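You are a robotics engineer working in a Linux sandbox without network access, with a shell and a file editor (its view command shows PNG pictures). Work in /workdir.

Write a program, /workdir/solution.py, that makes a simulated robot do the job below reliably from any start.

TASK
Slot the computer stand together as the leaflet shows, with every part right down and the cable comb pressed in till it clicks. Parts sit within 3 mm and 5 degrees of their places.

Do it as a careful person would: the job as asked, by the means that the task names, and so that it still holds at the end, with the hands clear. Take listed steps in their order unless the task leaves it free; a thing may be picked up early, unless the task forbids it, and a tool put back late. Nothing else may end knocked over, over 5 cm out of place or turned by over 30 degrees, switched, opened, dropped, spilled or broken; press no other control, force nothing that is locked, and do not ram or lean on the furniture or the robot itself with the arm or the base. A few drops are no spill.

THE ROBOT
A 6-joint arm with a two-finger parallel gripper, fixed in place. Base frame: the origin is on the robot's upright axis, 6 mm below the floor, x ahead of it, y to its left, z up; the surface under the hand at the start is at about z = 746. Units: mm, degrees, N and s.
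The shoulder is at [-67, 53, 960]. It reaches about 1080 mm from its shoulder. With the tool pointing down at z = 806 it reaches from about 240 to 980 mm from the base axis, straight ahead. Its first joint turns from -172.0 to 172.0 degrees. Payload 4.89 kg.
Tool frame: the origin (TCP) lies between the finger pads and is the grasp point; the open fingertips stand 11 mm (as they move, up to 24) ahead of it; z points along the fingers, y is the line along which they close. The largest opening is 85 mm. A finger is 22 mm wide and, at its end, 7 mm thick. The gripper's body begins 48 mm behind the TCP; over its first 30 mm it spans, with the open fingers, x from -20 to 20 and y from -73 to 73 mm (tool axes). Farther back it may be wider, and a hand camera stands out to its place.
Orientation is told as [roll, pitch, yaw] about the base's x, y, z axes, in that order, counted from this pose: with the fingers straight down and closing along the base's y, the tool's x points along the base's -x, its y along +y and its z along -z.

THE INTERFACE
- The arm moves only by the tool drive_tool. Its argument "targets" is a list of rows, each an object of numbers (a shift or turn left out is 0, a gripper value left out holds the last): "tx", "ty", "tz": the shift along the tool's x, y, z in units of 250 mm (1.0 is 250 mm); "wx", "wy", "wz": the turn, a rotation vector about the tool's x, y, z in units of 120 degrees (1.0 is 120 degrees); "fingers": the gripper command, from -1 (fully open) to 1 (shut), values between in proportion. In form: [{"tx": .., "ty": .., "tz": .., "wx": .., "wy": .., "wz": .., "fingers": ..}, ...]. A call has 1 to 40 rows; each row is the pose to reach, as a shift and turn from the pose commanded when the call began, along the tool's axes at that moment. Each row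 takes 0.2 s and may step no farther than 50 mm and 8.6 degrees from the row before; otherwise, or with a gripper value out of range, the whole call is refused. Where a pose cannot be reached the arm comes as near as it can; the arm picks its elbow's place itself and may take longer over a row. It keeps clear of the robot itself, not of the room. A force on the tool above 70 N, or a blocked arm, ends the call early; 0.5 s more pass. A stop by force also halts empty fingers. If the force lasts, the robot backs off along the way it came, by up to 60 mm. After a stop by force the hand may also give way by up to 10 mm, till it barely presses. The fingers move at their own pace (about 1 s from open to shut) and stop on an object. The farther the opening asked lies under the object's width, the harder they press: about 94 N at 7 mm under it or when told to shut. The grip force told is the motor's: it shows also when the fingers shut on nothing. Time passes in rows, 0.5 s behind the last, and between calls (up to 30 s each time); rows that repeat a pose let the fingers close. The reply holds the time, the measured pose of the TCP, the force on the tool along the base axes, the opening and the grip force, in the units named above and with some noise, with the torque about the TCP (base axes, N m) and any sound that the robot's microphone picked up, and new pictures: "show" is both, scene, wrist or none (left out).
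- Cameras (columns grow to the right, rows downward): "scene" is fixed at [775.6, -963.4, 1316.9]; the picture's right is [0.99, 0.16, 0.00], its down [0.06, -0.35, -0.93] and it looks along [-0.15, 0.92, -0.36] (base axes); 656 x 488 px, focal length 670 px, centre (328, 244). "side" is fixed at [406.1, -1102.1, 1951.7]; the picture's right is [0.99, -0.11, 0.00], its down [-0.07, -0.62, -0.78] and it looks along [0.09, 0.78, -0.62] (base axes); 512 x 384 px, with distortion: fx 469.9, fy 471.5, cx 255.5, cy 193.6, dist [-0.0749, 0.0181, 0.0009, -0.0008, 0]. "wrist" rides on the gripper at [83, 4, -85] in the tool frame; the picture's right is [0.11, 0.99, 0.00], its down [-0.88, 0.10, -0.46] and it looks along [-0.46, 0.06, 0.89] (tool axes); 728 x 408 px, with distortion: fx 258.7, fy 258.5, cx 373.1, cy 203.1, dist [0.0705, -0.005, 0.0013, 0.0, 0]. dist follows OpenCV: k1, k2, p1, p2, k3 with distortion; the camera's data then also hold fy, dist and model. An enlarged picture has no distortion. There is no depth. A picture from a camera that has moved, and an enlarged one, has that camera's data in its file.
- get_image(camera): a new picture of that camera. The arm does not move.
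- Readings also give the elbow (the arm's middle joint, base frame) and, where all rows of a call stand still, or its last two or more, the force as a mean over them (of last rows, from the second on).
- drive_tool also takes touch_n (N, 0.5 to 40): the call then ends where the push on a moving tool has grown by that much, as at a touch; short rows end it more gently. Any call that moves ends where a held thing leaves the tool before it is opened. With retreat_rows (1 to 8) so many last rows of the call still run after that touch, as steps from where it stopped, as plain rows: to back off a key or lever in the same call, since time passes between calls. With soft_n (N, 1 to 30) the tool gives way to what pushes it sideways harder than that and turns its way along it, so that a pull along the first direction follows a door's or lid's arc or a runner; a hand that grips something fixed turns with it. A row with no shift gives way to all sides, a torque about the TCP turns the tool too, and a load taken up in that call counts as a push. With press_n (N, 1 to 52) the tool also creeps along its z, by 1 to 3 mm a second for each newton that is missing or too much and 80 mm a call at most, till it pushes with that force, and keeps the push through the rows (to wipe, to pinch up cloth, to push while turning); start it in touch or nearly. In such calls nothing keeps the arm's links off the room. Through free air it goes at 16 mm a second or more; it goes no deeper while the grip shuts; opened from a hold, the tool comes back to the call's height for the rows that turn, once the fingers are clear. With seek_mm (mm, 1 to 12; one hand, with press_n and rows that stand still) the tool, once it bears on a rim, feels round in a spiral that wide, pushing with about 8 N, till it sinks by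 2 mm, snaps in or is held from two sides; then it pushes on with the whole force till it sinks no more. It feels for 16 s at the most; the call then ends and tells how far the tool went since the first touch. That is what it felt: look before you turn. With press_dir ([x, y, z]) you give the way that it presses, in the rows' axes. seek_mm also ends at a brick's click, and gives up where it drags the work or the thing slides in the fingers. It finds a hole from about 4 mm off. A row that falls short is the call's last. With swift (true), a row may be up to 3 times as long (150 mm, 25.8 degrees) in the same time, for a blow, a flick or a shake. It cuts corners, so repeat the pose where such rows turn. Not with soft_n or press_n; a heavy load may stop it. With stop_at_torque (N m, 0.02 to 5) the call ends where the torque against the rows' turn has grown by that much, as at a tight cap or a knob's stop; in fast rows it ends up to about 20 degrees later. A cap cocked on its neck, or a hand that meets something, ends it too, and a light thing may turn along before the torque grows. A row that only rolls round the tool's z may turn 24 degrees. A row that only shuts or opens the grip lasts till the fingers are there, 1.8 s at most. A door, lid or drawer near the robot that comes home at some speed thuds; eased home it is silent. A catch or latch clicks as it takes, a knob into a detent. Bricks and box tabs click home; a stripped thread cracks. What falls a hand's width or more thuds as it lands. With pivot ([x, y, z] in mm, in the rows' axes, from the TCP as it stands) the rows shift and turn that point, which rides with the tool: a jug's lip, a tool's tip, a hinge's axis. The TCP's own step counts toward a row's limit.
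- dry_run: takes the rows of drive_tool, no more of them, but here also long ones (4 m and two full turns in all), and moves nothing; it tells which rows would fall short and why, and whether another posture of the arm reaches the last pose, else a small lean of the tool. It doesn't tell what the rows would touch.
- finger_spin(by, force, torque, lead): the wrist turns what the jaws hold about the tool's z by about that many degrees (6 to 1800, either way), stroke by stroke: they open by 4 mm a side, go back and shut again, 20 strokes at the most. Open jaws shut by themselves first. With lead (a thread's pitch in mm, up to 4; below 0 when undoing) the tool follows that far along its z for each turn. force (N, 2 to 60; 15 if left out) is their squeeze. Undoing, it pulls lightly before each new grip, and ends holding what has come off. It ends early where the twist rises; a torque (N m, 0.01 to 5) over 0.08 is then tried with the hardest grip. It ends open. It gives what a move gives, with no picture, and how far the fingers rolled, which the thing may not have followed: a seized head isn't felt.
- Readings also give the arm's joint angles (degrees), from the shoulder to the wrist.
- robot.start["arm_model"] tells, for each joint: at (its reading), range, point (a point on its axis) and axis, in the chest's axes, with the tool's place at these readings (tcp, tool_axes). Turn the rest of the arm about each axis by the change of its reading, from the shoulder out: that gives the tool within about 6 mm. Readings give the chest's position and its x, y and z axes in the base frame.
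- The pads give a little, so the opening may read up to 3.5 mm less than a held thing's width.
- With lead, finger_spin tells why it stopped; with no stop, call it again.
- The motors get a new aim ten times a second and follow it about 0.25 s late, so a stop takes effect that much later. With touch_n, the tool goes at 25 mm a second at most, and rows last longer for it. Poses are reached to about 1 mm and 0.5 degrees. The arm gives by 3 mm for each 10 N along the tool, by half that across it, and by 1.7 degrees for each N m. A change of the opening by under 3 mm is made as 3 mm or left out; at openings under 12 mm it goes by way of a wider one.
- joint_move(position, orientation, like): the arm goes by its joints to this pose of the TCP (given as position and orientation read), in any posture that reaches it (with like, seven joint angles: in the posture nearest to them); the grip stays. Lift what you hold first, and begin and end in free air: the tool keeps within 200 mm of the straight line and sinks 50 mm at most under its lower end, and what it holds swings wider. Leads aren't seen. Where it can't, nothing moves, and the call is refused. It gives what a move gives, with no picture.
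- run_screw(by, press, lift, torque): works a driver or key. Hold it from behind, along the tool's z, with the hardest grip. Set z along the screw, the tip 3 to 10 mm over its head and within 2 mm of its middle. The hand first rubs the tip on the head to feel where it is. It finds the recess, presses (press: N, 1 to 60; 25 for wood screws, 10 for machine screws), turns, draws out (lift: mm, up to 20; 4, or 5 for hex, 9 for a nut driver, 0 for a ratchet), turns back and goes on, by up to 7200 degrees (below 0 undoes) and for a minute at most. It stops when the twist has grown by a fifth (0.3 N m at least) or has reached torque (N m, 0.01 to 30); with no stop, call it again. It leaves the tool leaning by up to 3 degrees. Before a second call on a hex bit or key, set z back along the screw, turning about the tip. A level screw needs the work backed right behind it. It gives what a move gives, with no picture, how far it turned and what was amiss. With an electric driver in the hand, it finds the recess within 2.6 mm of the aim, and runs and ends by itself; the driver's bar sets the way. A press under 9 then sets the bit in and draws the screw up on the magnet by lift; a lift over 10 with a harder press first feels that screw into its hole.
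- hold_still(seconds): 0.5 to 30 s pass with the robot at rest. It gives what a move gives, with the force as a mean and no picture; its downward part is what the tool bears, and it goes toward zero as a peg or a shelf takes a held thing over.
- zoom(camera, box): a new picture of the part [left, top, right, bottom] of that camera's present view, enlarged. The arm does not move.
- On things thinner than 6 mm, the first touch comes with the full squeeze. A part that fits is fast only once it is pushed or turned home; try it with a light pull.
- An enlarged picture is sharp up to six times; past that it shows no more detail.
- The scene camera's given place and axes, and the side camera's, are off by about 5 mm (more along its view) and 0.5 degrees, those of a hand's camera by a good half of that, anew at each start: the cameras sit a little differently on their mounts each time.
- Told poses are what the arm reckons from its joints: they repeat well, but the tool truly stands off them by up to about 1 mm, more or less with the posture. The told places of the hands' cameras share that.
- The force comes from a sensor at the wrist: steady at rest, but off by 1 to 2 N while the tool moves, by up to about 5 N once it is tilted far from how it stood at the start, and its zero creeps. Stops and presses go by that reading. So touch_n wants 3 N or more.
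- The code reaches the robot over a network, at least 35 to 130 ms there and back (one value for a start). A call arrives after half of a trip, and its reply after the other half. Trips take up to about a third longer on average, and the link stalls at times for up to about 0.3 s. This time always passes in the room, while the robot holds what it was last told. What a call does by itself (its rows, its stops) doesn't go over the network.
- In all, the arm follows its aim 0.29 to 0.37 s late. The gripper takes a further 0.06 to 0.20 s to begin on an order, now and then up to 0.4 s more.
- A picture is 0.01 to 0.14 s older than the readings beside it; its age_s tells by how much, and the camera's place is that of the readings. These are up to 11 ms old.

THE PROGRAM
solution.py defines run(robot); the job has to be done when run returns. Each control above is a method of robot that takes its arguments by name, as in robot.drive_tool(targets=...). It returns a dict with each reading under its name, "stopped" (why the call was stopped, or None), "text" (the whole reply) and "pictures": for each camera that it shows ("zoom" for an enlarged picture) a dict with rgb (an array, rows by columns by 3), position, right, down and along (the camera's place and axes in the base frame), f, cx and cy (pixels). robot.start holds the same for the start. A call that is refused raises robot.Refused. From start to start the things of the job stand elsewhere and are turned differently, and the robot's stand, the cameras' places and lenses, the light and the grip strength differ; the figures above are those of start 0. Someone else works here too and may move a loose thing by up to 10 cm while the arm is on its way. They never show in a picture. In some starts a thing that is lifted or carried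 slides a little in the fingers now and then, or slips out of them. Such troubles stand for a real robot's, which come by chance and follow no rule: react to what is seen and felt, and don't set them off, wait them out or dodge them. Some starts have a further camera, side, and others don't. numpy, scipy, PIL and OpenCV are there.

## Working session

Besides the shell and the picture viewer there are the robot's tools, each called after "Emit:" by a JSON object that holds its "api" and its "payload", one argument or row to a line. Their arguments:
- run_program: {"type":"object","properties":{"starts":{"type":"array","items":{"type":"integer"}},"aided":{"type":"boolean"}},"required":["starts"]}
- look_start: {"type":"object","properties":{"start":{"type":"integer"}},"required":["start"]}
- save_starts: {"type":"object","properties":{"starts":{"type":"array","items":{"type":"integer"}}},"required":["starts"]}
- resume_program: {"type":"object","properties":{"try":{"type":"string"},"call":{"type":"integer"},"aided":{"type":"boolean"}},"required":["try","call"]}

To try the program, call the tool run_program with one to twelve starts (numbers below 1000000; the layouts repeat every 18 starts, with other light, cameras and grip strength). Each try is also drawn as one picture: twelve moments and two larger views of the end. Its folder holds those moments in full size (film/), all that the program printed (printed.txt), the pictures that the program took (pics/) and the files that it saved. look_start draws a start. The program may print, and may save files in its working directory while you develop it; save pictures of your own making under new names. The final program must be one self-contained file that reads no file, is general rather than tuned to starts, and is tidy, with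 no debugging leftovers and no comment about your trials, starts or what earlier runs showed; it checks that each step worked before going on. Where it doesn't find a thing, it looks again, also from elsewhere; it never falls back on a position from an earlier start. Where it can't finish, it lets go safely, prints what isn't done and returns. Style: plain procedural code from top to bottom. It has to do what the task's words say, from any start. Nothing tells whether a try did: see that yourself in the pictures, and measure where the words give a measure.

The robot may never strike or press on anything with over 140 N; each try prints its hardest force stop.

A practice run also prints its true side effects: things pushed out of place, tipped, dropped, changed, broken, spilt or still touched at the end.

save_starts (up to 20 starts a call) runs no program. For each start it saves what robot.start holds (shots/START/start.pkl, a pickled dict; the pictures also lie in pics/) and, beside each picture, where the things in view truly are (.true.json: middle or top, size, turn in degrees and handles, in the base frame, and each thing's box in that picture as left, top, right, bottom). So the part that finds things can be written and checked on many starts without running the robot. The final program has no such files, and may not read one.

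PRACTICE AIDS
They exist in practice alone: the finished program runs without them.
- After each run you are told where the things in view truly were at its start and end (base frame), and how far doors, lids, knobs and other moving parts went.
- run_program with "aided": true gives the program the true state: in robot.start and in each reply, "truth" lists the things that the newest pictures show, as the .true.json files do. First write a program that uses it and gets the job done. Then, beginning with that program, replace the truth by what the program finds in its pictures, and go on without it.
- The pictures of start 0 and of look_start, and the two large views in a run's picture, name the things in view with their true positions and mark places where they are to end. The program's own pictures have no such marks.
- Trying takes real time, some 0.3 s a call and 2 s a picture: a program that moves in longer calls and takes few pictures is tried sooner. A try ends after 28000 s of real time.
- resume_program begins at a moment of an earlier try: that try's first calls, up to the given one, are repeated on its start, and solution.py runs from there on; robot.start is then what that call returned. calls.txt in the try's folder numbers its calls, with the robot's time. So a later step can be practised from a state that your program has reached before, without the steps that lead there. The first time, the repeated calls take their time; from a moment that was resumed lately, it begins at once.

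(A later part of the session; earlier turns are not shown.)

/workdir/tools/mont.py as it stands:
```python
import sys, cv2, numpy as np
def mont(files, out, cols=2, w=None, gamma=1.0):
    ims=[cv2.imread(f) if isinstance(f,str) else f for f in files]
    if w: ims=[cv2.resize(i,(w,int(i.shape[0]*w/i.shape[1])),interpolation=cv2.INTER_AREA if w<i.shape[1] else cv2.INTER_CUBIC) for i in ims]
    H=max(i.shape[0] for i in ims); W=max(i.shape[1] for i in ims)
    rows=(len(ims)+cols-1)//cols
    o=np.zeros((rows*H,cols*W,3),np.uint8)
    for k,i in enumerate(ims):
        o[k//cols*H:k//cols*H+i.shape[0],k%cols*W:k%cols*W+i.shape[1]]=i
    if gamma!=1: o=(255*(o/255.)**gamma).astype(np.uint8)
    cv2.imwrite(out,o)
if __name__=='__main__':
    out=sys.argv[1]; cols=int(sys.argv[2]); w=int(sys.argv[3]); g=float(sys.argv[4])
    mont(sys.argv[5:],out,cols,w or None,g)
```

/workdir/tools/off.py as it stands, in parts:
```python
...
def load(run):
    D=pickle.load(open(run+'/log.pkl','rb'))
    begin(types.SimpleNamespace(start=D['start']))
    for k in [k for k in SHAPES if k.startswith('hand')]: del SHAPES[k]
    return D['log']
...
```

```bash
cd /workdir && cat src/40_move.py src/50_look.py
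```

```text
# ---------------------------------------------------------------- moving

def take_readings(reply):
    W.tool = pose(*reply['position'], *reply['orientation']) @ FINGERS_DOWN
    W.opening = reply['gripper_width']
    for line in reply['text'].splitlines():
        if line.startswith('heard'):
            W.sounds += re.findall('snap|click|pop', line)
    return reply


def begin(robot):
    start, arm = robot.start, robot.start['arm_model']
    W.robot, W.things, W.spots, W.sounds = robot, [], [], []
    W.foot = W.held = W.grip = W.lost_at = None
    W.scale, W.table, W.room = 1.0, 742.0, 85.0
    W.camera_error = {camera: np.eye(4) for camera in start['pictures']}
    take_readings(start)
    W.aim = W.tool
    W.mount = inv(W.tool) @ told_pose(start['pictures']['wrist'])
    joints, axes = np.array(arm['point']), np.array(arm['axis'])
    W.shoulder = joints[0] + start['chest position']
    W.arm_length = sum(norm(np.cross(joints[k + 1] - joints[k], axes[1])) for k in (2, 3))
    W.side_step = (joints[6] - joints[0]) @ axes[1]
    W.link_length = abs((joints[6] - joints[5]) @ axes[5])
    W.hand_length = (arm['tcp'] - joints[5]) @ axes[6]


def posture(T):
    """For a pose of the tool: the first and last joints' angles, the arm's stretch, the wrist's housings."""
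    wrist = T[:3, 3] - W.hand_length * T[:3, 2] - W.shoulder
    first = np.arctan2(wrist[1], wrist[0]) - np.arcsin(min(W.side_step / norm(wrist[:2]), 1))
    sideways = np.array([-np.sin(first), np.cos(first), 0])
    knuckle = wrist - W.link_length * unit(np.cross(T[:3, 2], sideways))
    return SimpleNamespace(first=np.degrees(first), last=heading(sideways @ T[:3, 1::-1]),
                           stretch=norm(knuckle - W.side_step * sideways),
                           housings=W.shoulder + [knuckle, knuckle - W.side_step * sideways])


def in_reach(T):
    arm = posture(T)
    return 200 < arm.stretch < W.arm_length - 6 and abs(arm.last) < 170


def clearance(points, obstacles, floor=True):
    """The least gap between these points and the obstacles or the table, up to 40 mm."""
    least = min(40.0, points[:, 2].min() - W.table) if floor else 40.0
    for thing in obstacles:
        near = points[norm(points - middle_of(thing)) < thing.shape.radius + 50]
        if len(near):
            doubt = 8 * (thing.kind == 'leaflet')
            least = min(least, gap_to(thing.shape.solids, to_model(thing, near)).min() - doubt)
    return least


def hand_points(T, opening):
    """Points on the hand and the wrist."""
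    ball = 60 * unit(np.array(list(product((-1, 0, 1), repeat=3))))
    return np.concatenate([apply(T, hand_at(T, opening).shape.skin), *(posture(T).housings[:, None] + ball)])


def loaded_points(T, opening):
    """Points on the hand, the wrist and what the hand holds."""
    load = [apply(T @ W.grip, W.held.shape.skin * W.scale)] if W.held else []
    return np.concatenate([hand_points(T, opening), *load])


def is_free(T, gap=20.0):
    """Whether the hand can go to this pose with room to spare."""
    points = loaded_points(T, W.opening)
    return in_reach(T) and points[:, 2].min() > W.table + 60 and clearance(points, others(W.held)) > gap


def yaw_of(T):
    """The tool's turn about the vertical, apart from its lean."""
    R = (T @ FINGERS_DOWN)[:3, :3]
    return heading((R[0, 0] + R[1, 1], R[1, 0] - R[0, 1]))


def way_between(A, B, stride):
    """Poses along the straight way from A to B, turning the way round that the wrist allows."""
    turn, a, b = wrap(yaw_of(B) - yaw_of(A)), posture(A), posture(B)
    turn += 360 * round((wrap(b.first - a.first) - b.last + a.last - turn) / 360)
    lean = step_between(A, pose(yaw=-turn) @ B) * [0, 0, 0, 1, 1, 1]
    count = int(max(norm(B[:3, 3] - A[:3, 3]) / stride, (abs(turn) + norm(lean)) / 8)) + 1
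    way = []
    for part in np.arange(1, count + 1) / count:
        T = pose(yaw=part * turn) @ A @ from_step(part * lean)
        T[:3, 3] = A[:3, 3] + part * (B[:3, 3] - A[:3, 3])
        beyond = posture(T).stretch - max(W.arm_length - 6, a.stretch, b.stretch)
        T[:2, 3] -= 1.1 * max(beyond, 0) * unit(T[:2, 3] - W.shoulder[:2])
        way += [T] if beyond < 0 else [between((way or [A])[-1], T), T]
    return way


def between(A, B):
    return A @ from_step(step_between(A, B) / 2)


def drive(way, opening=None, **options):
    """Send poses as rows; gives why they were stopped. Rows count from W.aim, the pose last commanded."""
    for first in range(0, len(way), 20):
        chunk = way[first:first + 20]
        steps = [step_between(W.aim, T) / np.repeat([250, 120], 3) for T in chunk]
        rows = [dict(zip(('tx', 'ty', 'tz', 'wx', 'wy', 'wz'), step.tolist())) for step in steps]
        if opening is not None:
            rows[0]['fingers'] = float(np.clip(1 - opening / 42.5, -1, 1))
        stopped = take_readings(W.robot.drive_tool(targets=rows, **options))['stopped']
        W.aim = chunk[-1]
        if stopped:
            on_line = 'touch_n' in options and 'line' in stopped
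            W.aim = raised(W.aim, W.tool[2, 3] - W.aim[2, 3]) if on_line else W.tool
        if W.held:
            W.held.T = W.tool @ W.grip
            if 'left the tool' in (stopped or '') or W.opening < 4:
                lose(W.held)
                raise Setback('it slipped out of the fingers')
        if stopped:
            return stopped


def move(*stations, stride=45.0, opening=None, **options):
    """Go through the stations in straight lines."""
    way = [T for A, B in zip((W.aim,) + stations, stations) for T in way_between(A, B, stride)]
    return drive(way, opening, **options)


def set_fingers(opening):
    drive([W.aim], opening)


def travel(goal, opening=None):
    """Go up, across and down to the goal, high enough for the hand and its load to clear all things."""
    stations, apart = [goal], step_between(W.aim, goal)
    if norm(goal[:2, 3] - W.aim[:2, 3]) > 8 or norm(apart[3:]) > 5:
        for height in min(W.aim[2, 3], goal[2, 3]) + np.arange(0, 400, 15):
            ends = [raised(T, max(0, height - T[2, 3])) for T in (W.aim, goal)]
            swept = np.concatenate([loaded_points(T, max(W.opening, opening or 0))[k % 3::3]
                                    for k, T in enumerate([ends[0]] + way_between(*ends, 15.0))])
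            if swept[:, 2].min() > W.table + 65 and clearance(swept, others(W.held)) > 18:
                break
        for T in ends:
            T[:2, 3] -= 1.2 * max(posture(T).stretch - W.arm_length + 4, 0) * unit(T[:2, 3] - W.shoulder[:2])
        stations = [ends[0], ends[0], ends[1], ends[1], goal]
    if move(*stations, goal, goal, opening=opening) or norm(W.tool[:3, 3] - goal[:3, 3]) > 5:
        raise Setback('the arm was stopped on its way')
    play = np.repeat([0.65, 0.35], 3)
    W.aim = W.tool @ from_step(step_between(W.tool, W.aim).clip(-play, play))


def viewpoint(target, distance, yaw, slant=15.0, roll=0.0, pitch=0.0):
    """The tool's pose that has the target at this distance from the camera, slant degrees off its z."""
    T = pose(*target, roll, pitch, yaw) @ FINGERS_DOWN
    back = distance * np.array([np.sin(np.radians(slant)), 0, -np.cos(np.radians(slant))])
    return T @ pose(*(back - W.mount[:3, 3]))


# ---------------------------------------------------------------- finding the things

def wide_views(poses):
    """A whole picture from each pose, or from a free place higher up and nearer to the robot."""
    views = []
    for T in poses:
        for back in range(0, 200, 20):
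            station = pose(*-back * unit(T[:2, 3]), 0.6 * back) @ T
            if is_free(station, 30):
                travel(station, None if W.held else 85)
                views.append(wide_view())
                break
    return views


def ring(radius, height, bearings, turn=0.0):
    return [pose(yaw=bearing) @ pose(radius, 0, W.table + height, yaw=turn) @ FINGERS_DOWN
            for bearing in bearings]


def poses_around(place, distance):
    place = [*place[:2], W.table]
    return [viewpoint(place, distance, heading(place) + turn, 22) for turn in (-110, 0, 110)]


def look_at(thing, opening=None, distance=None):
    """Enlarged pictures of a thing from two sides from which it is in plain sight."""
    middle, large = middle_of(thing), thing.shape.radius > 50
    points = to_room(thing, thing.shape.skin[::7])
    points = points[points[:, 2] >= middle[2]]
    outward = pose(*middle, yaw=heading(middle))
    options = []
    for turn, (slant, side), lean in product(range(-150, 181, 30), ((5, 50), (24, 0), (5, -50)), (0, 15, 30, 42)):
        T = viewpoint(middle, distance or (230 if large else 200), yaw_of(W.aim) + turn, slant) @ pose(y=side)
        T = outward @ pose(pitch=-lean) @ inv(outward) @ T
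        if in_reach(T):
            eye = (T @ W.mount)[:3, 3]
            cost = abs(turn) / 150 + abs(posture(T).last) / 300 + lean / 30
            options.append((cost + 5 * hidden(points, eye, others(thing), 0).mean(), T, unit(eye - middle)))
    views, rays = [], []
    for _, T, ray in sorted(options, key=lambda option: option[0]):
        if len(rays) < 2 and all(ray @ other < 0.94 for other in rays) and is_free(T):
            travel(T, opening)
            views += close_views(thing, 2 if large else 1)
            rays.append(ray)
    return views


def best_fit(guesses, views, reach, **freedom):
    """Of several guesses at one thing, the one that matches best once it is fitted."""
    for guess in guesses:
        fit(guess, views, level_freedom(guess, **freedom), reach)
    return max(guesses, key=lambda guess: guess.match + 0.3 * guess.score, default=None)


def foot_among(guesses, views):
    """The guess whose slots and socket show that it is the foot, turned the right way round."""
    feet = []
    for guess, turn in product(guesses, (0, 180)):
        foot, W.scale = thing_at('foot', guess.T @ pose(yaw=turn)), guess.guess[4]
        fit(foot, views, level_freedom(foot), 10, scale_freedom=0 if W.foot else 0.05)
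        feet.append((foot.match * foot.holes, foot, W.scale))
    merit, foot, W.scale = max(feet, key=lambda entry: entry[0], default=(0, None, W.scale))
    return foot if merit > 0.06 else None


def find_foot():
    """Find the foot and the leaflet from high above the place that the scene camera looks at."""
    scene = make_view(W.robot.start['pictures']['scene'], 'scene')
    eye, ray = scene.told[:3, 3], scene.told[:3, 2]
    spot, views = eye + ray * (W.table - eye[2]) / ray[2], []
    for radius, height, turns in ((660, 390, (5, -15, -35)), (560, 340, (-55, -25, -5, 20))):
        views += wide_views(ring(radius, height, heading(spot) + np.array(turns)))
        foot = foot_among(search('foot', views, spot, 650, 4, any_scale=True), views)
        if foot:
            W.foot, W.things, W.table = foot, [foot], foot.T[2, 3] - FOOT_HEIGHT * W.scale
            guesses = search('leaflet', views + [scene], foot.T[:3, 3], 600, 3)
            guesses = [guess for guess in guesses if guess.score > max(0.25, 0.8 * guesses[0].score)]
            W.things += [best_fit(guesses, views, 20, rise=0)] if guesses else []
            return
    raise Setback('the foot was not found')


def calibrate():
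    """Fit the foot, the kit's scale and the hand camera's seat together, to pictures from many sides."""
    place, views = W.foot.T[:3, 3], []
    for distance, turn, roll, pitch in ((300, 0, 0, 0), (240, -80, 0, 0), (240, 70, 0, 0),
                                        (240, 0, 20, 12), (240, 0, -20, -12), (170, 0, 0, 0)):
        T = viewpoint(place, distance, heading(place) + turn, 18, roll, pitch)
        T = next((T for T in (pose(*-back * unit(place[:2])) @ T for back in (0, 40, 80)) if is_free(T)), None)
        if T is not None:
            travel(T)
            views += close_views(W.foot, 2)
    for reach in (10, 5, 2):
        fit(W.foot, views, level_freedom(W.foot), reach, (4, 0.5), 0.05)
    if W.foot.match < 0.45:
        raise Setback('the foot could not be measured')
    W.table = W.foot.T[2, 3] - FOOT_HEIGHT * W.scale


def move_stand(old):
    """Take the parts that are in place along with the foot, which stood at the old pose."""
    for thing in W.things:
        if thing.seat is not None:
            thing.T = W.foot.T @ inv(old) @ thing.T


def fit_foot(views):
    """Follow a small shift of the foot; tells whether it is still about where it was."""
    old = W.foot.T
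    if fit(W.foot, views, level_freedom(W.foot, rise=0.1), 7) < 0.45:
        W.foot.T = old
    move_stand(old)
    return W.foot.match >= 0.45


def find_foot_again():
    old, known = W.foot.T, W.things
    for distance in (340, 420):
        views = wide_views(poses_around(old[:3, 3], distance))
        W.things = [thing for thing in others(W.foot) if thing.seat is None]
        foot = foot_among(search('foot', views, old[:3, 3], 220, 4), views)
        W.things = known
        if foot:
            W.foot.T = foot.T
            move_stand(old)
            if fit_foot(look_at(W.foot, distance=290)):
                return
            old = W.foot.T
    raise Setback('the foot was lost')


def list_missing(kind, views, centre, radius, any_face):
    """Add the likeliest places of the things of this kind that are not yet known; gives further ones."""
    missing = KIT[kind] - sum(thing.kind == kind for thing in W.things)
    guesses = search(kind, views, centre, radius, missing + 3, any_face) if missing else []
    if SHAPES[kind].colour == 'wood':
        best_fit(guesses, views, 6, rise=0.3)
        guesses.sort(key=lambda guess: -guess.match - guess.ends / 2)
    spare = []
    for guess in guesses:
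        if guess.score > (0.45 if guess.shape.colour == 'wood' else 0.12) and not overlaps(guess):
            (W.things if missing else spare).append(guess)
            missing = max(missing - 1, 0)
    return spare


def survey(turn=0.0):
    """Pictures of all the table that is in reach."""
    bearing = heading(W.foot.T[:3, 3])
    return wide_views(ring(510, 270, bearing + np.linspace(-32, 34, 4), turn)
                      + ring(790, 270, bearing + np.linspace(32, -32, 6), turn))


def take_stock():
    views = survey()
    for thing in others(W.foot):
        fit(thing, views, level_freedom(thing, rise=0), 12)
    for kind in KIT:
        list_missing(kind, views, W.foot.T[:3, 3], 700, False)


def lose(part):
    """Strike a part that is no longer where it was thought to be, and remember that place."""
    W.things, W.lost_at = others(part), middle_of(part)
    W.held = None if W.held is part else W.held


def measure(part):
    """Look closely at a loose part, to see exactly how it lies; tells whether it is there."""
    views = look_at(part, 50)
    if part.shape.radius < 50:
        known, W.things = W.things, others(part)
        guess = best_fit(search(part.kind, views, middle_of(part), 25, 8, True, apart=0), views, 3, rise=1)
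        W.things = known
        if not guess or guess.score < 0.15:
            return False
        part.T = guess.T
    fit(part, views, level_freedom(part), 7 if part.shape.radius > 50 else 2)
    tipped = thing_at(part.kind, part.T)
    if fit(tipped, views, level_freedom(part, tip=10), 6, blockers=others(part)) > part.match + 0.1:
        vars(part).update(vars(tipped))
    part.slotted = part.holes > 0.35
    return part.match > 0.6 and part.ends > 0.3


def fetch(kind, slotted):
    """Find and measure a loose part. If it is not where it was, look around there, and then everywhere."""
    spare, unwanted = [], []
    for turn in ('near', 0.0, 70.0, -70.0, None):
        while True:
            loose = [thing for thing in others(*unwanted) if thing.kind == kind and thing.seat is None]
            loose.sort(key=lambda thing: (kind == 'rail' and (thing.holes > 0.3) != slotted, -thing.score))
            spare = [guess for guess in spare if not overlaps(guess)]
            if not loose + spare:
                break
            part = loose[0] if loose else spare.pop(0)
            W.things = others(part) + [part]
            if not measure(part):
                lose(part)
            elif kind == 'rail' and lean_of(part.T) < 20 and part.slotted != slotted:
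                unwanted.append(part)
            else:
                return part
        if turn == 'near' and W.lost_at is not None:
            spare = list_missing(kind, wide_views(poses_around(W.lost_at, 330)), W.lost_at, 260, True)
        elif turn not in ('near', None):
            spare = list_missing(kind, survey(turn), W.foot.T[:3, 3], 700, True)
    raise GiveUp('it was not found')
```

```bash
cd /workdir && cat src/60_hold.py src/70_main.py; cat dev/hooks.py
```

```text
# ---------------------------------------------------------------- taking hold

# Where the fingers can close on each part: the point between them, the roll and yaw that turn the
# closing line from the part's y, the width there, and a cost. A rail is held off its middle, so that
# the hand's camera sees its end.
HOLDS = {
    'comb': [((0, 0, 15), 0, 0, 18, 0), ((0, 0, 15), 0, 90, 32, 1)],
    'stop': [((0, 0, 18), 0, 0, 20, 0), ((0, 0, 18), 0, 90, 24, 0.3)],
    'pad': [((0, 0, 8.5), 0, 0, 20, 0), ((0, 0, 8.5), 0, 90, 32, 0.3)],
    'cheek': [((8, 0, 52), 0, 0, 9, 0), ((-25, 0, 48), 0, 0, 9, 1), ((85.2, 0, 97), 0, 90, 13.6, 6)],
    'rail': [((x, 0, -9), 0, 0, 20, abs(abs(x) - 45) / 30) for x in (-75, -45, 0, 45, 75)]
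    + [((0, 0, -12), 90, 0, 24, 0)],
}


def grasps_of(part):
    """Ways to hold a part as it lies: a cost, the tool's pose in the part's axes, the width, the opening."""
    grasps = []
    for (point, roll, yaw, width, cost), tilt, flip in product(HOLDS[part.kind], range(0, 360, 5), (0, 180)):
        G = pose(*np.multiply(point, W.scale), roll=roll, yaw=yaw) @ pose(pitch=tilt) @ pose(yaw=flip) @ FINGERS_DOWN
        lean, width = 180 - lean_of(part.T @ G), width * W.scale
        blind = {'rail': point[0] * G[0, 0] <= 0, 'cheek': G[0, 0] > 0.5}.get(part.kind, False)
        for depth, room in product((6, 3, 0, -3, -6, -9) if lean < 57 else (), (16, 8)):
            grasps.append((cost + lean / 20 + 1.5 * blind + (6 - depth) / 6 + (16 - room) / 10,
                           G @ pose(z=depth * W.scale - fingertip(width)), width, width + room))
    return grasps


def grips_well(part, G, width, opening):
    """Whether both pads bear on enough of the part, and the open hand is clear of it."""
    face = np.array(list(product(range(-10, 11, 2), [width / 2 - 1.5], fingertip(width) - np.arange(1, 30, 2))))
    solids, hand = part.shape.solids, hand_at(G, opening).shape.skin
    areas = [4 * np.sum(gap_to(solids, apply(G, face * [1, side, 1]) / W.scale) < 0) for side in (1, -1)]
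    return min(areas) >= 40 and gap_to(solids, apply(G, hand) / W.scale).min() > 0.8


def crowding(part, T, width, opening, support=None):
    """A cost for how near the hand comes to other things at this pose; infinite where it cannot go."""
    if not (in_reach(T) and in_reach(raised(T, 60))):
        return np.inf
    points = np.r_[hand_points(T, opening), hand_points(T, width), hand_points(raised(T, 25), opening)]
    if clearance(points, others(part)) < 1.2:
        return np.inf
    beside = [thing for thing in others(part, support) if thing.kind not in ('foot', 'rack')]
    return max(0, 7 - clearance(points, beside, floor=False)) / 2.5


def plan(part, goals, steepest, support=None):
    """The best grasp that takes the part from where it lies to one of the goals, with that goal."""
    grasps, best, least, at_part, tried = grasps_of(part), None, np.inf, {}, 0
    if not grasps or not goals:
        return None
    upward = np.array([grasp[1][:3, 2] for grasp in grasps]) @ np.array([goal[2, :3] for goal in goals]).T
    leans = np.degrees(np.arccos(np.clip(-upward, -1, 1)))
    costs = np.array([[grasp[0]] for grasp in grasps]) + np.where(leans < steepest, leans / 15, np.inf)
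    costs += [lean_of(goal) / 10 for goal in goals]
    for i, j in zip(*np.unravel_index(np.argsort(costs, axis=None, kind='stable'), costs.shape)):
        if costs[i, j] >= least or tried > (300 if best else 4000):
            break
        _, G, width, opening = grasps[i]
        if i not in at_part:
            at_part[i] = crowding(part, part.T @ G, width, opening) if grips_well(part, G, width, opening) else np.inf
        if costs[i, j] + at_part[i] < least:
            tried += 1
            cost = costs[i, j] + at_part[i] + crowding(part, goals[j] @ G, width, opening, support)
            cost += sum(abs(posture(T @ G).last) for T in (part.T, goals[j])) / 700
            if cost < least:
                least, best = cost, SimpleNamespace(G=G, width=width, opening=opening, goal=goals[j], index=j)
    return best


def still_there(part, freedom):
    """Fit the part to a new look from where the hand is; tells whether it shows."""
    fit(part, close_views(part, 2 if part.shape.radius > 50 else 1), freedom, 4)
    return part.match > 0.5 and part.ends > 0.2


def close_on(part, T, width):
    """Lower the open fingers round the part to this pose, and shut them."""
    travel(raised(T, 30))
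    move(T, stride=4, touch_n=5)
    if W.tool[2, 3] - T[2, 3] > 4:
        raise Setback('the fingers met something on the way down')
    move(W.aim)
    set_fingers(0)
    if not width - 4 < W.opening < width + 2.5:
        raise Setback('the fingers did not close on it')


def pick(part, way):
    """Take the part in the planned way, and lift it off what bears it."""
    W.room = way.opening
    travel(raised(part.T @ way.G, 45), way.opening)
    if not still_there(part, level_freedom(part, 3, 0, 1)):
        raise Setback('it has moved')
    close_on(part, part.T @ way.G, way.width)
    # The fingers centre and square the part; along their faces it stays as it lay.
    left = step_between(W.tool, part.T @ way.G) * [1, 0, 1, 0, 1, 0]
    grip = from_step(left) @ inv(way.G)
    part.T = W.tool @ grip
    if part.kind == 'rail' and not still_there(part, level_freedom(part, 3, 1, 1)):
        raise Setback('it has moved')
    sole = to_room(part, part.shape.skin)[:, 2].min()
    if plate_gaps([middle_of(part)])[0] > 20 and sole < W.table + 12:
        W.spots.append([*middle_of(part)[:2], sole])
    W.held, W.grip = part, grip
    move(raised(W.aim, 16), stride=4)


def let_go():
    """Open the fingers a little and go up."""
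    W.held = None
    set_fingers(max(W.room, W.opening))
    move(raised(W.aim, 15), stride=8)
    move(raised(W.aim, 45), stride=20)


def resting_places(part, upright_only=False):
    """Poses in which the part can be set down, nearer to upright than it is, with room around it."""
    if part.kind == 'rail':
        rests = [pose(roll=roll) for roll in (0, 28, -28, 118, -118)]
    else:
        rests = [T for T in rests_of(part.shape) if np.abs(T[2, :3]).max() > 0.99]
    if part.kind == 'cheek':
        rests = [T for T in rests if abs(T[2, 1]) > 0.99]
    else:
        rests = [T for T in rests if lean_of(T) < max(lean_of(part.T) - 30, 1)]
    spots = W.spots + [to_room(W.foot, (0, 40, 0))]
    for rack in (thing for thing in W.things if thing.kind == 'rack' and part.shape.radius > 50):
        spots += list(to_room(rack, list(product((-75, 0, 75), (-80, 0, 80), [0]))))
    places = []
    for spot, yaw, rest in product(sorted(spots, key=lambda spot: abs(norm(spot[:2]) - 680)), range(0, 360, 30), rests):
        skin = apply(rest, part.shape.skin * W.scale)
        T = pose(*spot, yaw=yaw) @ pose(*-skin.mean(0)[:2], 3 - skin[:, 2].min()) @ rest
        points = apply(T, part.shape.skin * W.scale)
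        beside = [thing for thing in others(part) if thing.kind not in ('foot', 'rack')]
        if clearance(points, others(part)) > 1 and clearance(points, beside, floor=False) > 30:
            places.append(T)
    return places


def set_down(goal):
    """Lower the held part till it touches, and let it go."""
    T = goal @ inv(W.grip)
    travel(raised(T, 20))
    move(raised(T, -14), stride=1.5, touch_n=4)
    part, W.held = W.held, None
    set_fingers(W.opening + 6)
    move(W.aim @ pose(z=-25), stride=5)
    let_go()
    lose(part)


def turn_up(part):
    """Lay a part down so that it is easier to put in. A rail is rolled past its tipping point."""
    way = plan(part, resting_places(part), 63)
    if not way:
        raise Setback('there is no way to take hold of it')
    pick(part, way)
    set_down(way.goal)


# ---------------------------------------------------------------- putting together

# How far each part goes in from where it first meets its seat.
ENTRY = {'comb': 6.0, 'cheek': 11.0, 'rail': 24.0, 'stop': 10.0, 'pad': 10.0}


def rail_seat(y):
    return 0, y, NOTCH_FLOOR + 16 + SLOPE * y


# The leaflet's steps: the part, its kind, what it goes on, and its place on that.
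STEPS = [
    ('cable comb', 'comb', 'foot', (0, SOCKET_Y, -SOCKET_DEPTH)),
    ('right cheek', 'cheek', 'foot', (CHEEK_X, 0, 0)),
    ('left cheek', 'cheek', 'foot', (-CHEEK_X, 0, 0)),
    ('middle rail', 'rail', 'foot', rail_seat(0)),
    ('front rail', 'rail', 'foot', rail_seat(-NOTCH_X)),
    ('rear rail', 'rail', 'foot', rail_seat(NOTCH_X)),
    ('right stop', 'stop', 'front rail', (PEG_X, 0, 0)),
    ('left stop', 'stop', 'front rail', (-PEG_X, 0, 0)),
    ('right pad', 'pad', 'rear rail', (PEG_X, 0, 0)),
    ('left pad', 'pad', 'rear rail', (-PEG_X, 0, 0)),
]


def clicked():
    return bool(W.sounds) and W.sounds[-1] != 'pop'


def measure_grip(part):
    """See how the part sits in the fingers: it may have slid down."""
    large = part.shape.radius > 50
    views = close_views(part, 2 if large else 1)
    squeezed = np.abs(W.grip[1, :2]) > 0.7
    freedom = np.r_[np.where(squeezed, 1, 4 * large), 6, 3 * (large and squeezed[0]), 0, 1]
    guesses = [thing_at(part.kind, raised(W.tool @ W.grip, -slide)) for slide in (0, 4, 8, 12, 16)]
    matches = [fit(guess, views, freedom, 3, blockers=others(part)) for guess in guesses]
    best = guesses[np.argmax(matches - 0.01 * np.arange(len(guesses)))]
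    if best.match > 0.5:
        part.T, W.grip = best.T, inv(W.tool) @ best.T


def refit(thing, views, freedom):
    """Fit a part that is in place again, if it shows well enough."""
    old = thing.T
    if fit(thing, views, freedom, 3) < 0.55:
        thing.T = old


def measure_seat(part, base, seat):
    """From just above it, find the pose that the held part has to go to."""
    bearers = [thing for thing in W.things if thing.kind == 'cheek'] if part.kind == 'rail' else [base]
    for last in (False, True):
        travel(raised(base.T @ seat @ inv(W.grip), ENTRY[part.kind] + 25))
        eye, blockers = (W.tool @ W.mount)[:3, 3], W.things + [hand_at(W.tool, W.opening)]
        points = [to_room(thing, thing.shape.points[edges_in_sight(thing, eye, [b for b in blockers if b is not thing])])
                  for thing in bearers]
        views = [wide_view()] + zoomed_views(np.concatenate(points), 2.2, 3 if part.shape.radius > 50 else 2)
        if fit_foot(views) or last:
            break
        find_foot_again()
    measure_grip(part)
    if part.kind != 'rail':
        if base is not W.foot:
            refit(base, views, (2, 1, 0.3, 0, 0, 0.3))
        return base.T @ seat
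    # A rail goes where the notches of the two cheeks are, a hair away from their higher walls.
    for cheek in bearers:
        refit(cheek, views, (0.1, 0.05, 0, 1, 0, 0.05))
    goal = base.T @ seat
    notches = [apply(inv(goal) @ cheek.T, (seat[1, 3] - 0.2, 0, seat[2, 3] - 16)) for cheek in bearers]
    return goal @ pose(*np.mean(notches, axis=0)[:2], yaw=wrap(2 * heading(notches[0] - notches[1])) / 2)


def push(T, depths, home):
    """Push down by aiming below the pose, deeper each time till home() holds; then ease off."""
    for depth in depths:
        floor = raised(W.aim, max(T[2, 3] - depth, W.tool[2, 3] - 32) - W.aim[2, 3])
        move(floor, floor, stride=2.5, **({'touch_n': 40} if depth < 13 else {}))
        height = W.tool[2, 3] - T[2, 3]
        move(raised(W.aim, W.tool[2, 3] - 1 - W.aim[2, 3]), stride=4)
        if home(height):
            return True
    return False


def press_home(part, T):
    """Push the held part right down, with the tool going to this pose."""
    if 180 - lean_of(T) > 30:
        return push(T, (3,), lambda height: True)
    if part.kind == 'comb':
        return push(T, (6, 11, 17), lambda height: clicked())
    for x, y in ((0, 0), (1, 0.7), (-1, -0.7), (-1.5, 0.7), (1.5, -0.7)):
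        beside = pose(*part.T[:2, :2] @ (x, y)) @ T
        move(raised(beside, W.aim[2, 3] - T[2, 3]))
        if push(T, (5, 12), lambda height: height < 1.5):
            return True
    return False


def insert(part, base, seat):
    """Bring the held part to its seat, feel for the opening and push the part in."""
    goal = measure_seat(part, base, seat)
    entry = ENTRY[part.kind] * W.scale
    for x, y in ((0, 0), (0, 2), (0, -2), (2.5, 0), (-2.5, 0), (0, 4), (0, -4)):
        T = goal @ pose(x, y) @ inv(W.grip)
        travel(raised(T, entry + 4))
        move(raised(T, -1), stride=2.5, touch_n=8)
        if W.tool[2, 3] - T[2, 3] < entry - 0.8:
            press_home(part, T)
            part.base, part.seat = base, seat
            let_go()
            return
        move(raised(W.aim, 4))
    move(raised(W.aim, 20))
    raise Setback('it did not go into its seat')


def offset_of(part):
    """How far a part that has been put in is off its seat: along and about its own axes."""
    views = look_at(part, 50) + [wide_view()]
    if not fit_foot(views):
        find_foot_again()
        views = look_at(part, 50)
    if part.base is not W.foot:
        refit(part.base, views, (2, 1, 0.3, 0, 0, 0.3))
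    goal, large = part.base.T @ part.seat, part.shape.radius > 50
    guesses = [thing_at(part.kind, T) for T in (goal, part.T, raised(goal, 4), raised(goal, 9))]
    freedom = (3, 3, 6, 3 if part.kind == 'cheek' else 0, 3 * large, 3)
    matches = [fit(guess, views, freedom, 4, blockers=others(part)) for guess in guesses]
    part.T = guesses[np.argmax(matches)].T
    if max(matches) < 0.55:
        lose(part)
        raise Setback('it did not stay in its seat')
    return step_between(goal, part.T)


def is_seated(part):
    off = offset_of(part)
    high = off[2] + abs(np.radians(off[4])) * 60
    return high < 1.6 and norm(off[:2]) < 1.3 and abs(off[3]) < 1.2 and (part.kind != 'comb' or clicked())


def correct(part):
    """Take hold of a part that is not quite in place, straighten it and push it down again."""
    goal = part.base.T @ part.seat
    part.T = goal @ pose(*step_between(goal, part.T)[:3])
    way = plan(part, [goal], 25, part.base)
    if not way:
        raise Setback('there is no way to take hold of it')
    W.room = way.opening
    if part.kind == 'comb':
        T = goal @ pose(z=20 * W.scale + fingertip(0), yaw=yaw_of(way.G)) @ FINGERS_DOWN
        travel(raised(T, 30), 0)
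        move(T, stride=3, touch_n=5)
        push(T, (8, 13, 17), lambda height: clicked())
        move(raised(W.aim, 50), stride=15)
        return
    travel(raised(part.T @ way.G, 45), way.opening)
    close_on(part, part.T @ way.G, way.width)
    press_home(part, goal @ way.G)
    let_go()


def install(name, kind, base, place, part=None):
    """Do one step, or go on with a part that is in already, until the part is seen to sit right."""
    turns = (90,) if kind == 'cheek' else (0, 180)
    seats = [pose(*np.multiply(place, W.scale), yaw=turn) for turn in turns]
    trouble, corrections = 'it does not sit right', 0
    for _ in range(12):
        try:
            if part is None or all(thing is not part for thing in W.things) or not (W.held or part.base):
                part = fetch(kind, slotted=name != 'middle rail')
                way = plan(part, [base.T @ seat for seat in seats], 56 if kind == 'cheek' else 31, base)
                if not way:
                    turn_up(part)
                    continue
                pick(part, way)
            if W.held:
                insert(part, base, min(seats, key=lambda seat: norm(step_between(base.T @ seat, way.goal)[3:])))
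            if is_seated(part) or corrections >= 2 and is_near(part):
                return part
            corrections += 1
            correct(part)
        except Setback as setback:
            trouble = str(setback)
            if not W.held:
                let_go()
    raise GiveUp(trouble)


def is_near(part):
    off = step_between(part.base.T @ part.seat, part.T)
    return norm(off[:3]) < 2.7 and norm(off[3:]) < 4 and (part.kind != 'comb' or clicked())


def withdraw():
    """Put down what is held, and take the hand up and away."""
    if W.held:
        places = [T for T in resting_places(W.held) if crowding(W.held, T @ inv(W.grip), W.opening, W.room) < np.inf]
        if places:
            set_down(places[0])
        else:
            move(raised(W.aim, W.table - W.aim[2, 3]), stride=4, touch_n=4)
            let_go()
    place = W.aim[:2, 3] * min(1, 650 / norm(W.aim[:2, 3]))
    travel(pose(*place, W.table + 320, yaw=yaw_of(W.aim)) @ FINGERS_DOWN)


def run(robot):
    begin(robot)
    placed, name = {}, 'foot'
    try:
        find_foot()
        calibrate()
        take_stock()
        placed['foot'] = W.foot
        for name, kind, base, place in STEPS:
            placed[name] = install(name, kind, placed[base], place)
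        for name, kind, base, place in STEPS[3:6]:
            placed[name] = install(name, kind, placed[base], place, placed.pop(name))
        print('The stand is together.')
    except (Setback, GiveUp, robot.Refused) as trouble:
        print(f'Stopped at the {name}: {trouble}.')
        print('Not done:', ', '.join(step[0] for step in STEPS if step[0] not in placed))
    try:
        withdraw()
    except (Setback, robot.Refused) as trouble:
        print(f'The hand could not withdraw: {trouble}.')


# ======== development hooks (not part of the final program)
import pickle, time, traceback
LOG = []
NAMES = {'stand foot':'foot','side cheek':'cheek','slotted rail':'rail','plain rail':'rail','front stop':'stop','rest pad':'pad','cable comb':'comb','cheek rack':'rack','computer stand leaflet':'leaflet'}
def dbg(*a):
    with np.printoptions(precision=2, suppress=True, linewidth=200):
        print(*[round(float(x),2) if isinstance(x,(float,np.floating)) else x for x in a], file=open('dbg.txt','a'))
class Spy:
    def __init__(s, robot):
        s._r = robot; s.start = robot.start; s.Refused = robot.Refused; s.truth = robot.start.get('truth'); s.n = 0; s.npic=0; s.busy=0
    def __getattr__(s, name):
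        def call(**kw):
            t=time.time(); r = getattr(s._r, name)(**kw); s.n += 1; s.busy+=time.time()-t
            if r.get('truth') is not None: s.truth = r['truth']
            for k, c in r.get('pictures', {}).items():
                LOG.append(dict(pic=dict(c, rgb=cv2.imencode('.png', c['rgb'])[1]), camera=kw.get('camera'), tool=W.tool, opening=W.opening, truth=r.get('truth'), tag=getattr(W,'tag',''), n=s.n,
                    state=dict(scale=W.scale, table=W.table, err=dict(W.camera_error), things=[(t.kind,t.T.copy(),t.fitted) for t in W.things], grip=W.grip)))
            if 'position' in r:
                known=('clock','position','orientation','wrist_','mean force','gripper_width','grip_force','joint','elbow','chest')
                extra=[l[:170] for l in r['text'].split('\n') if not l.startswith(known)]
                opts={k:v for k,v in kw.items() if k!='targets'}
                print(s.n, r['clock'], name, len(kw.get('targets',[])), opts, r['position'], r['orientation'], 'F', r['wrist_force'], r['wrist_torque'], 'w', r['gripper_width'], r['grip_force'], 'j7', r['joint angles'][6], extra, file=open('moves.txt','a'))
            return r
        return call
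def true_things(truth):
    out=[]
    for t in truth:
        if t['name'] in NAMES:
            k=NAMES[t['name']]; th=thing_at(k,None); th.name=t['name']; th.tilt=t['tilt']
            th.T=pose(*t['centre'],yaw=t['yaw']+(90 if k in('cheek','leaflet') else 0))@pose(*(-th.shape.middle*scale_of(th)))
            out.append(th)
    return out
_run = run
def run(robot):
    t0=time.time(); spy=Spy(robot)
    try: _run(spy)
    except Exception: dbg(traceback.format_exc()); raise
    finally:
        pickle.dump(dict(start=robot.start, log=LOG), open('log.pkl','wb'))
        dbg('real', time.time()-t0, 'robot', spy.busy, 'pics', len(LOG), 'calls', spy.n)
```

```bash
cd /workdir && cat tools/off.py tools/t_find.py tools/t_close.py; ls runs; ls runs/011_start12; python3 -c "
import pickle
d=pickle.load(open('runs/011_start12/log.pkl','rb'))
s=d['start']; print(s.keys()); print(s['arm_model']); print(s['truth'][:3]); print([t['name'] for t in s['truth']])"
```

```text
import sys,glob,pickle,types,time
sys.path.insert(0,'/workdir/tools')
from mont import mont
exec(''.join(open(f).read() for f in sorted(glob.glob('/workdir/src/*.py')))+'\ndef run(r): pass\n'+open('/workdir/dev/hooks.py').read())
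np.set_printoptions(precision=2,suppress=True,linewidth=200)
def dbg(*a): print(*[round(float(x),2) if isinstance(x,(float,np.floating)) else x for x in a])
def load(run):
    D=pickle.load(open(run+'/log.pkl','rb'))
    begin(types.SimpleNamespace(start=D['start']))
    for k in [k for k in SHAPES if k.startswith('hand')]: del SHAPES[k]
    return D['log']
def V(e):
    W.tool,W.opening=e['tool'],e['opening']
    return make_view(dict(e['pic'],rgb=cv2.imdecode(e['pic']['rgb'],1)),e['camera'])
def restore(e):
    s=e['state']; W.scale,W.table,W.camera_error,W.grip=s['scale'],s['table'],dict(s['err']),s['grip']; W.things=[thing_at(k,T) for k,T,f in s['things']]
def alltruth(L):
    seen={}
    for e in L:
        for t in e['truth'] or []:
            if not any(u['name']==t['name'] and norm(np.subtract(u['centre'],t['centre']))<10 for u in seen.values()): seen[len(seen)]=t
    f=[t for t in seen.values() if t['name']=='stand foot'][0]
    W.scale=f['size'][0]/250; W.table=f['foot_top_z'][0]
    return true_things(seen.values())
def draw(view,things,g=0.7,hand=False,offs=None):
    im=(255*(view.rgb[...,::-1]/max(np.percentile(view.rgb,99),60)).clip(0,1)**g).astype(np.uint8).copy()
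    for t in things:
        sh=edges_in_sight(t,eye_of(view)[:3,3],[o for o in things if o is not t]+[view.hand])
        px,_,ok=project(view,to_room(t,t.shape.points[sh]))
        for p in px[ok]: cv2.circle(im,tuple((p*16).astype(int)),14,(0,0,255),-1,cv2.LINE_AA,4)
    if hand:
        px,_,ok=project(view,to_room(view.hand,view.hand.shape.skin))
        for p in px[ok]: cv2.circle(im,tuple((p*16).astype(int)),14,(0,255,0),-1,cv2.LINE_AA,4)
    return im
exec(open('/workdir/tools/off.py').read())
def cmp(t,truth):
    c=[u for u in truth if u.kind==t.kind]
    if not c: return '?'
    u=min(c,key=lambda u:norm(middle_of(u)-middle_of(t)))
    d=middle_of(t)-middle_of(u); dy=wrap(heading(t.T[:,0])-heading(u.T[:,0]))
    if t.kind not in('cheek','leaflet'): dy=wrap(2*dy)/2
    bad='!!' if norm(d)>(25 if t.kind=='leaflet' else 7) or abs(dy)>12 else ''
    return f'{t.score:.2f}({norm(d):.0f},{dy:.0f}){bad}'
for run in sys.argv[1:]:
    L=load(run); E=[e for e in L if e['tag'] in('high','mid')]
    truth=alltruth(E); s,tab=W.scale,W.table
    high=[V(e) for e in E if e['tag']=='high']; mid=[V(e) for e in E if e['tag']=='mid']
    W.scale,W.table=1.0,742.
    t0=time.time()
    c=np.mean([v.told[:3,3] for v in high],0)*1.3
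    f=search('foot',high,c,450,2,any_scale=True)
    out=run[9:]+' foot '
    for t in f: W.scale=t.guess[4]; out+=cmp(t,truth)+f' s{t.guess[4]-s:+.2f} '
    out+=f'{time.time()-t0:.0f}s'
    W.scale,W.table=s,tab; W.camera_error=dict([e for e in L if e['tag']=='mid'][0]['state']['err'])
    W.things=[t for t in truth if t.kind=='foot']; c=W.things[0].T[:3,3]
    for k,n,vs in (('leaflet',1,high+[make_view(W.robot.start['pictures']['scene'],'scene')]),('rack',1,high+mid),('cheek',2,mid),('rail',3,mid),('stop',2,mid),('comb',1,mid),('pad',2,mid)):
        t0=time.time(); f=search(k,vs,c,650,n+1)
        out+=f' |{k} '+' '.join(cmp(t,truth) for t in f[:n])+(f' next {f[n].score:.2f}' if len(f)>n else '')+f' {time.time()-t0:.0f}s'
        W.things+=f[:n]
    print(out,flush=True)
exec(open('/workdir/tools/off.py').read())
for run in sys.argv[1:]:
    L=load(run); groups=[]
    for i,e in enumerate(L):
        if e['tag'] in('stop','pad','comb'):
            if i and L[i-1]['tag']==e['tag'] and len(groups[-1])<2: groups[-1].append(e)
            else: groups.append([e])
    out=run[9:]
    for g in groups:
        restore(g[0]); k=g[0]['tag']; vs=[V(e) for e in g]
        tr=[t for t in true_things(g[-1]['truth']) if t.kind==k]
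        if not tr: continue
        u=min(tr,key=lambda t:norm(project(vs[-1],middle_of(t)[None])[0][0]-np.array(vs[-1].rgb.shape[1::-1])/2))
        W.things=[t for t in W.things if norm(middle_of(t)-middle_of(u))>15]
        t0=time.time(); f=search(k,vs,middle_of(u)+[4,-5,0],22,4,True,apart=0)
        out+=f'\n   {k} {time.time()-t0:.0f}s '
        for t in f:
            fit(t,vs,level_freedom(t,rise=1.0),3)
            out+=f' [{t.score:.2f} m{t.match:.2f} d{norm(middle_of(t)-middle_of(u)):.1f} l{lean_of(t.T):.0f}]'
    print(out,flush=True)
002_start0
004_start14
005_start18
006_start18
007_start18
008_start19
009_start0
009_start14
010_start1
010_start3
011_start10
011_start12
011_start13
011_start15
011_start17
011_start2
011_start4
011_start5
011_start6
011_start7
011_start8
011_start9
012_start12
013_start12
014_start12
015_start12
016_start12
017_start12
018_start12
019_start12
calls.txt
dbg.txt
film
film.png
log.pkl
moves.txt
pics
printed.txt
solution.py
dict_keys(['stopped', 'text', 'clock', 'position', 'orientation', 'wrist_force', 'wrist_torque', 'gripper_width', 'grip_force', 'joint angles', 'elbow', 'chest position', 'chest axes', 'truth', 'pictures', 'arm_model'])
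{'at': [43.89, 8.74, 0.0, 90.02, 98.77, 90.0, 43.94], 'range': [[-170.0, 170.0], [-95.0, 112.0], [0.0, 0.0], [2.0, 164.0], [-66.0, 273.0], [-170.0, 170.0], [-175.0, 175.0]], 'point': [[60.0, 0.0, 0.0], [-35.7, 99.4, 0.0], [-35.7, 99.4, 0.0], [101.7, 49.8, 420.1], [380.9, 318.4, 360.3], [292.8, 410.0, 360.3], [364.9, 479.3, 260.3]], 'axis': [[0.0, 0.0, 1.0], [-0.6933, 0.7206, 0.0], [0.0, 0.0, 0.0], [-0.6933, 0.7206, 0.0], [0.6933, -0.7206, 0.0], [-0.7206, -0.6933, 0.0], [0.0, 0.0, -1.0]], 'slides': [False, False, False, False, False, False, False], 'tcp': [364.9, 479.3, 118.3], 'tool_axes': [[-1.0, 0.0008, 0.0], [0.0008, 1.0, 0.0], [0.0, 0.0, -1.0]]}
[{'name': 'stand foot', 'centre': [579.0, 300.0, 754.0], 'size': [248.0, 198.0, 17.0], 'yaw': 35.0, 'tilt': 0, 'foot_top_z': [745.0, 762.0]}, {'name': 'side cheek', 'centre': [333.0, 598.0, 808.0], 'size': [9.0, 182.0, 116.0], 'yaw': -23.0, 'tilt': 0, 'foot_top_z': [750.0, 866.0]}, {'name': 'side cheek', 'centre': [378.0, 578.0, 808.0], 'size': [9.0, 182.0, 116.0], 'yaw': -23.0, 'tilt': 0, 'foot_top_z': [750.0, 866.0]}]
['stand foot', 'side cheek', 'side cheek', 'slotted rail', 'plain rail', 'slotted rail', 'front stop', 'front stop', 'rest pad', 'rest pad', 'cable comb', 'cheek rack']
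```

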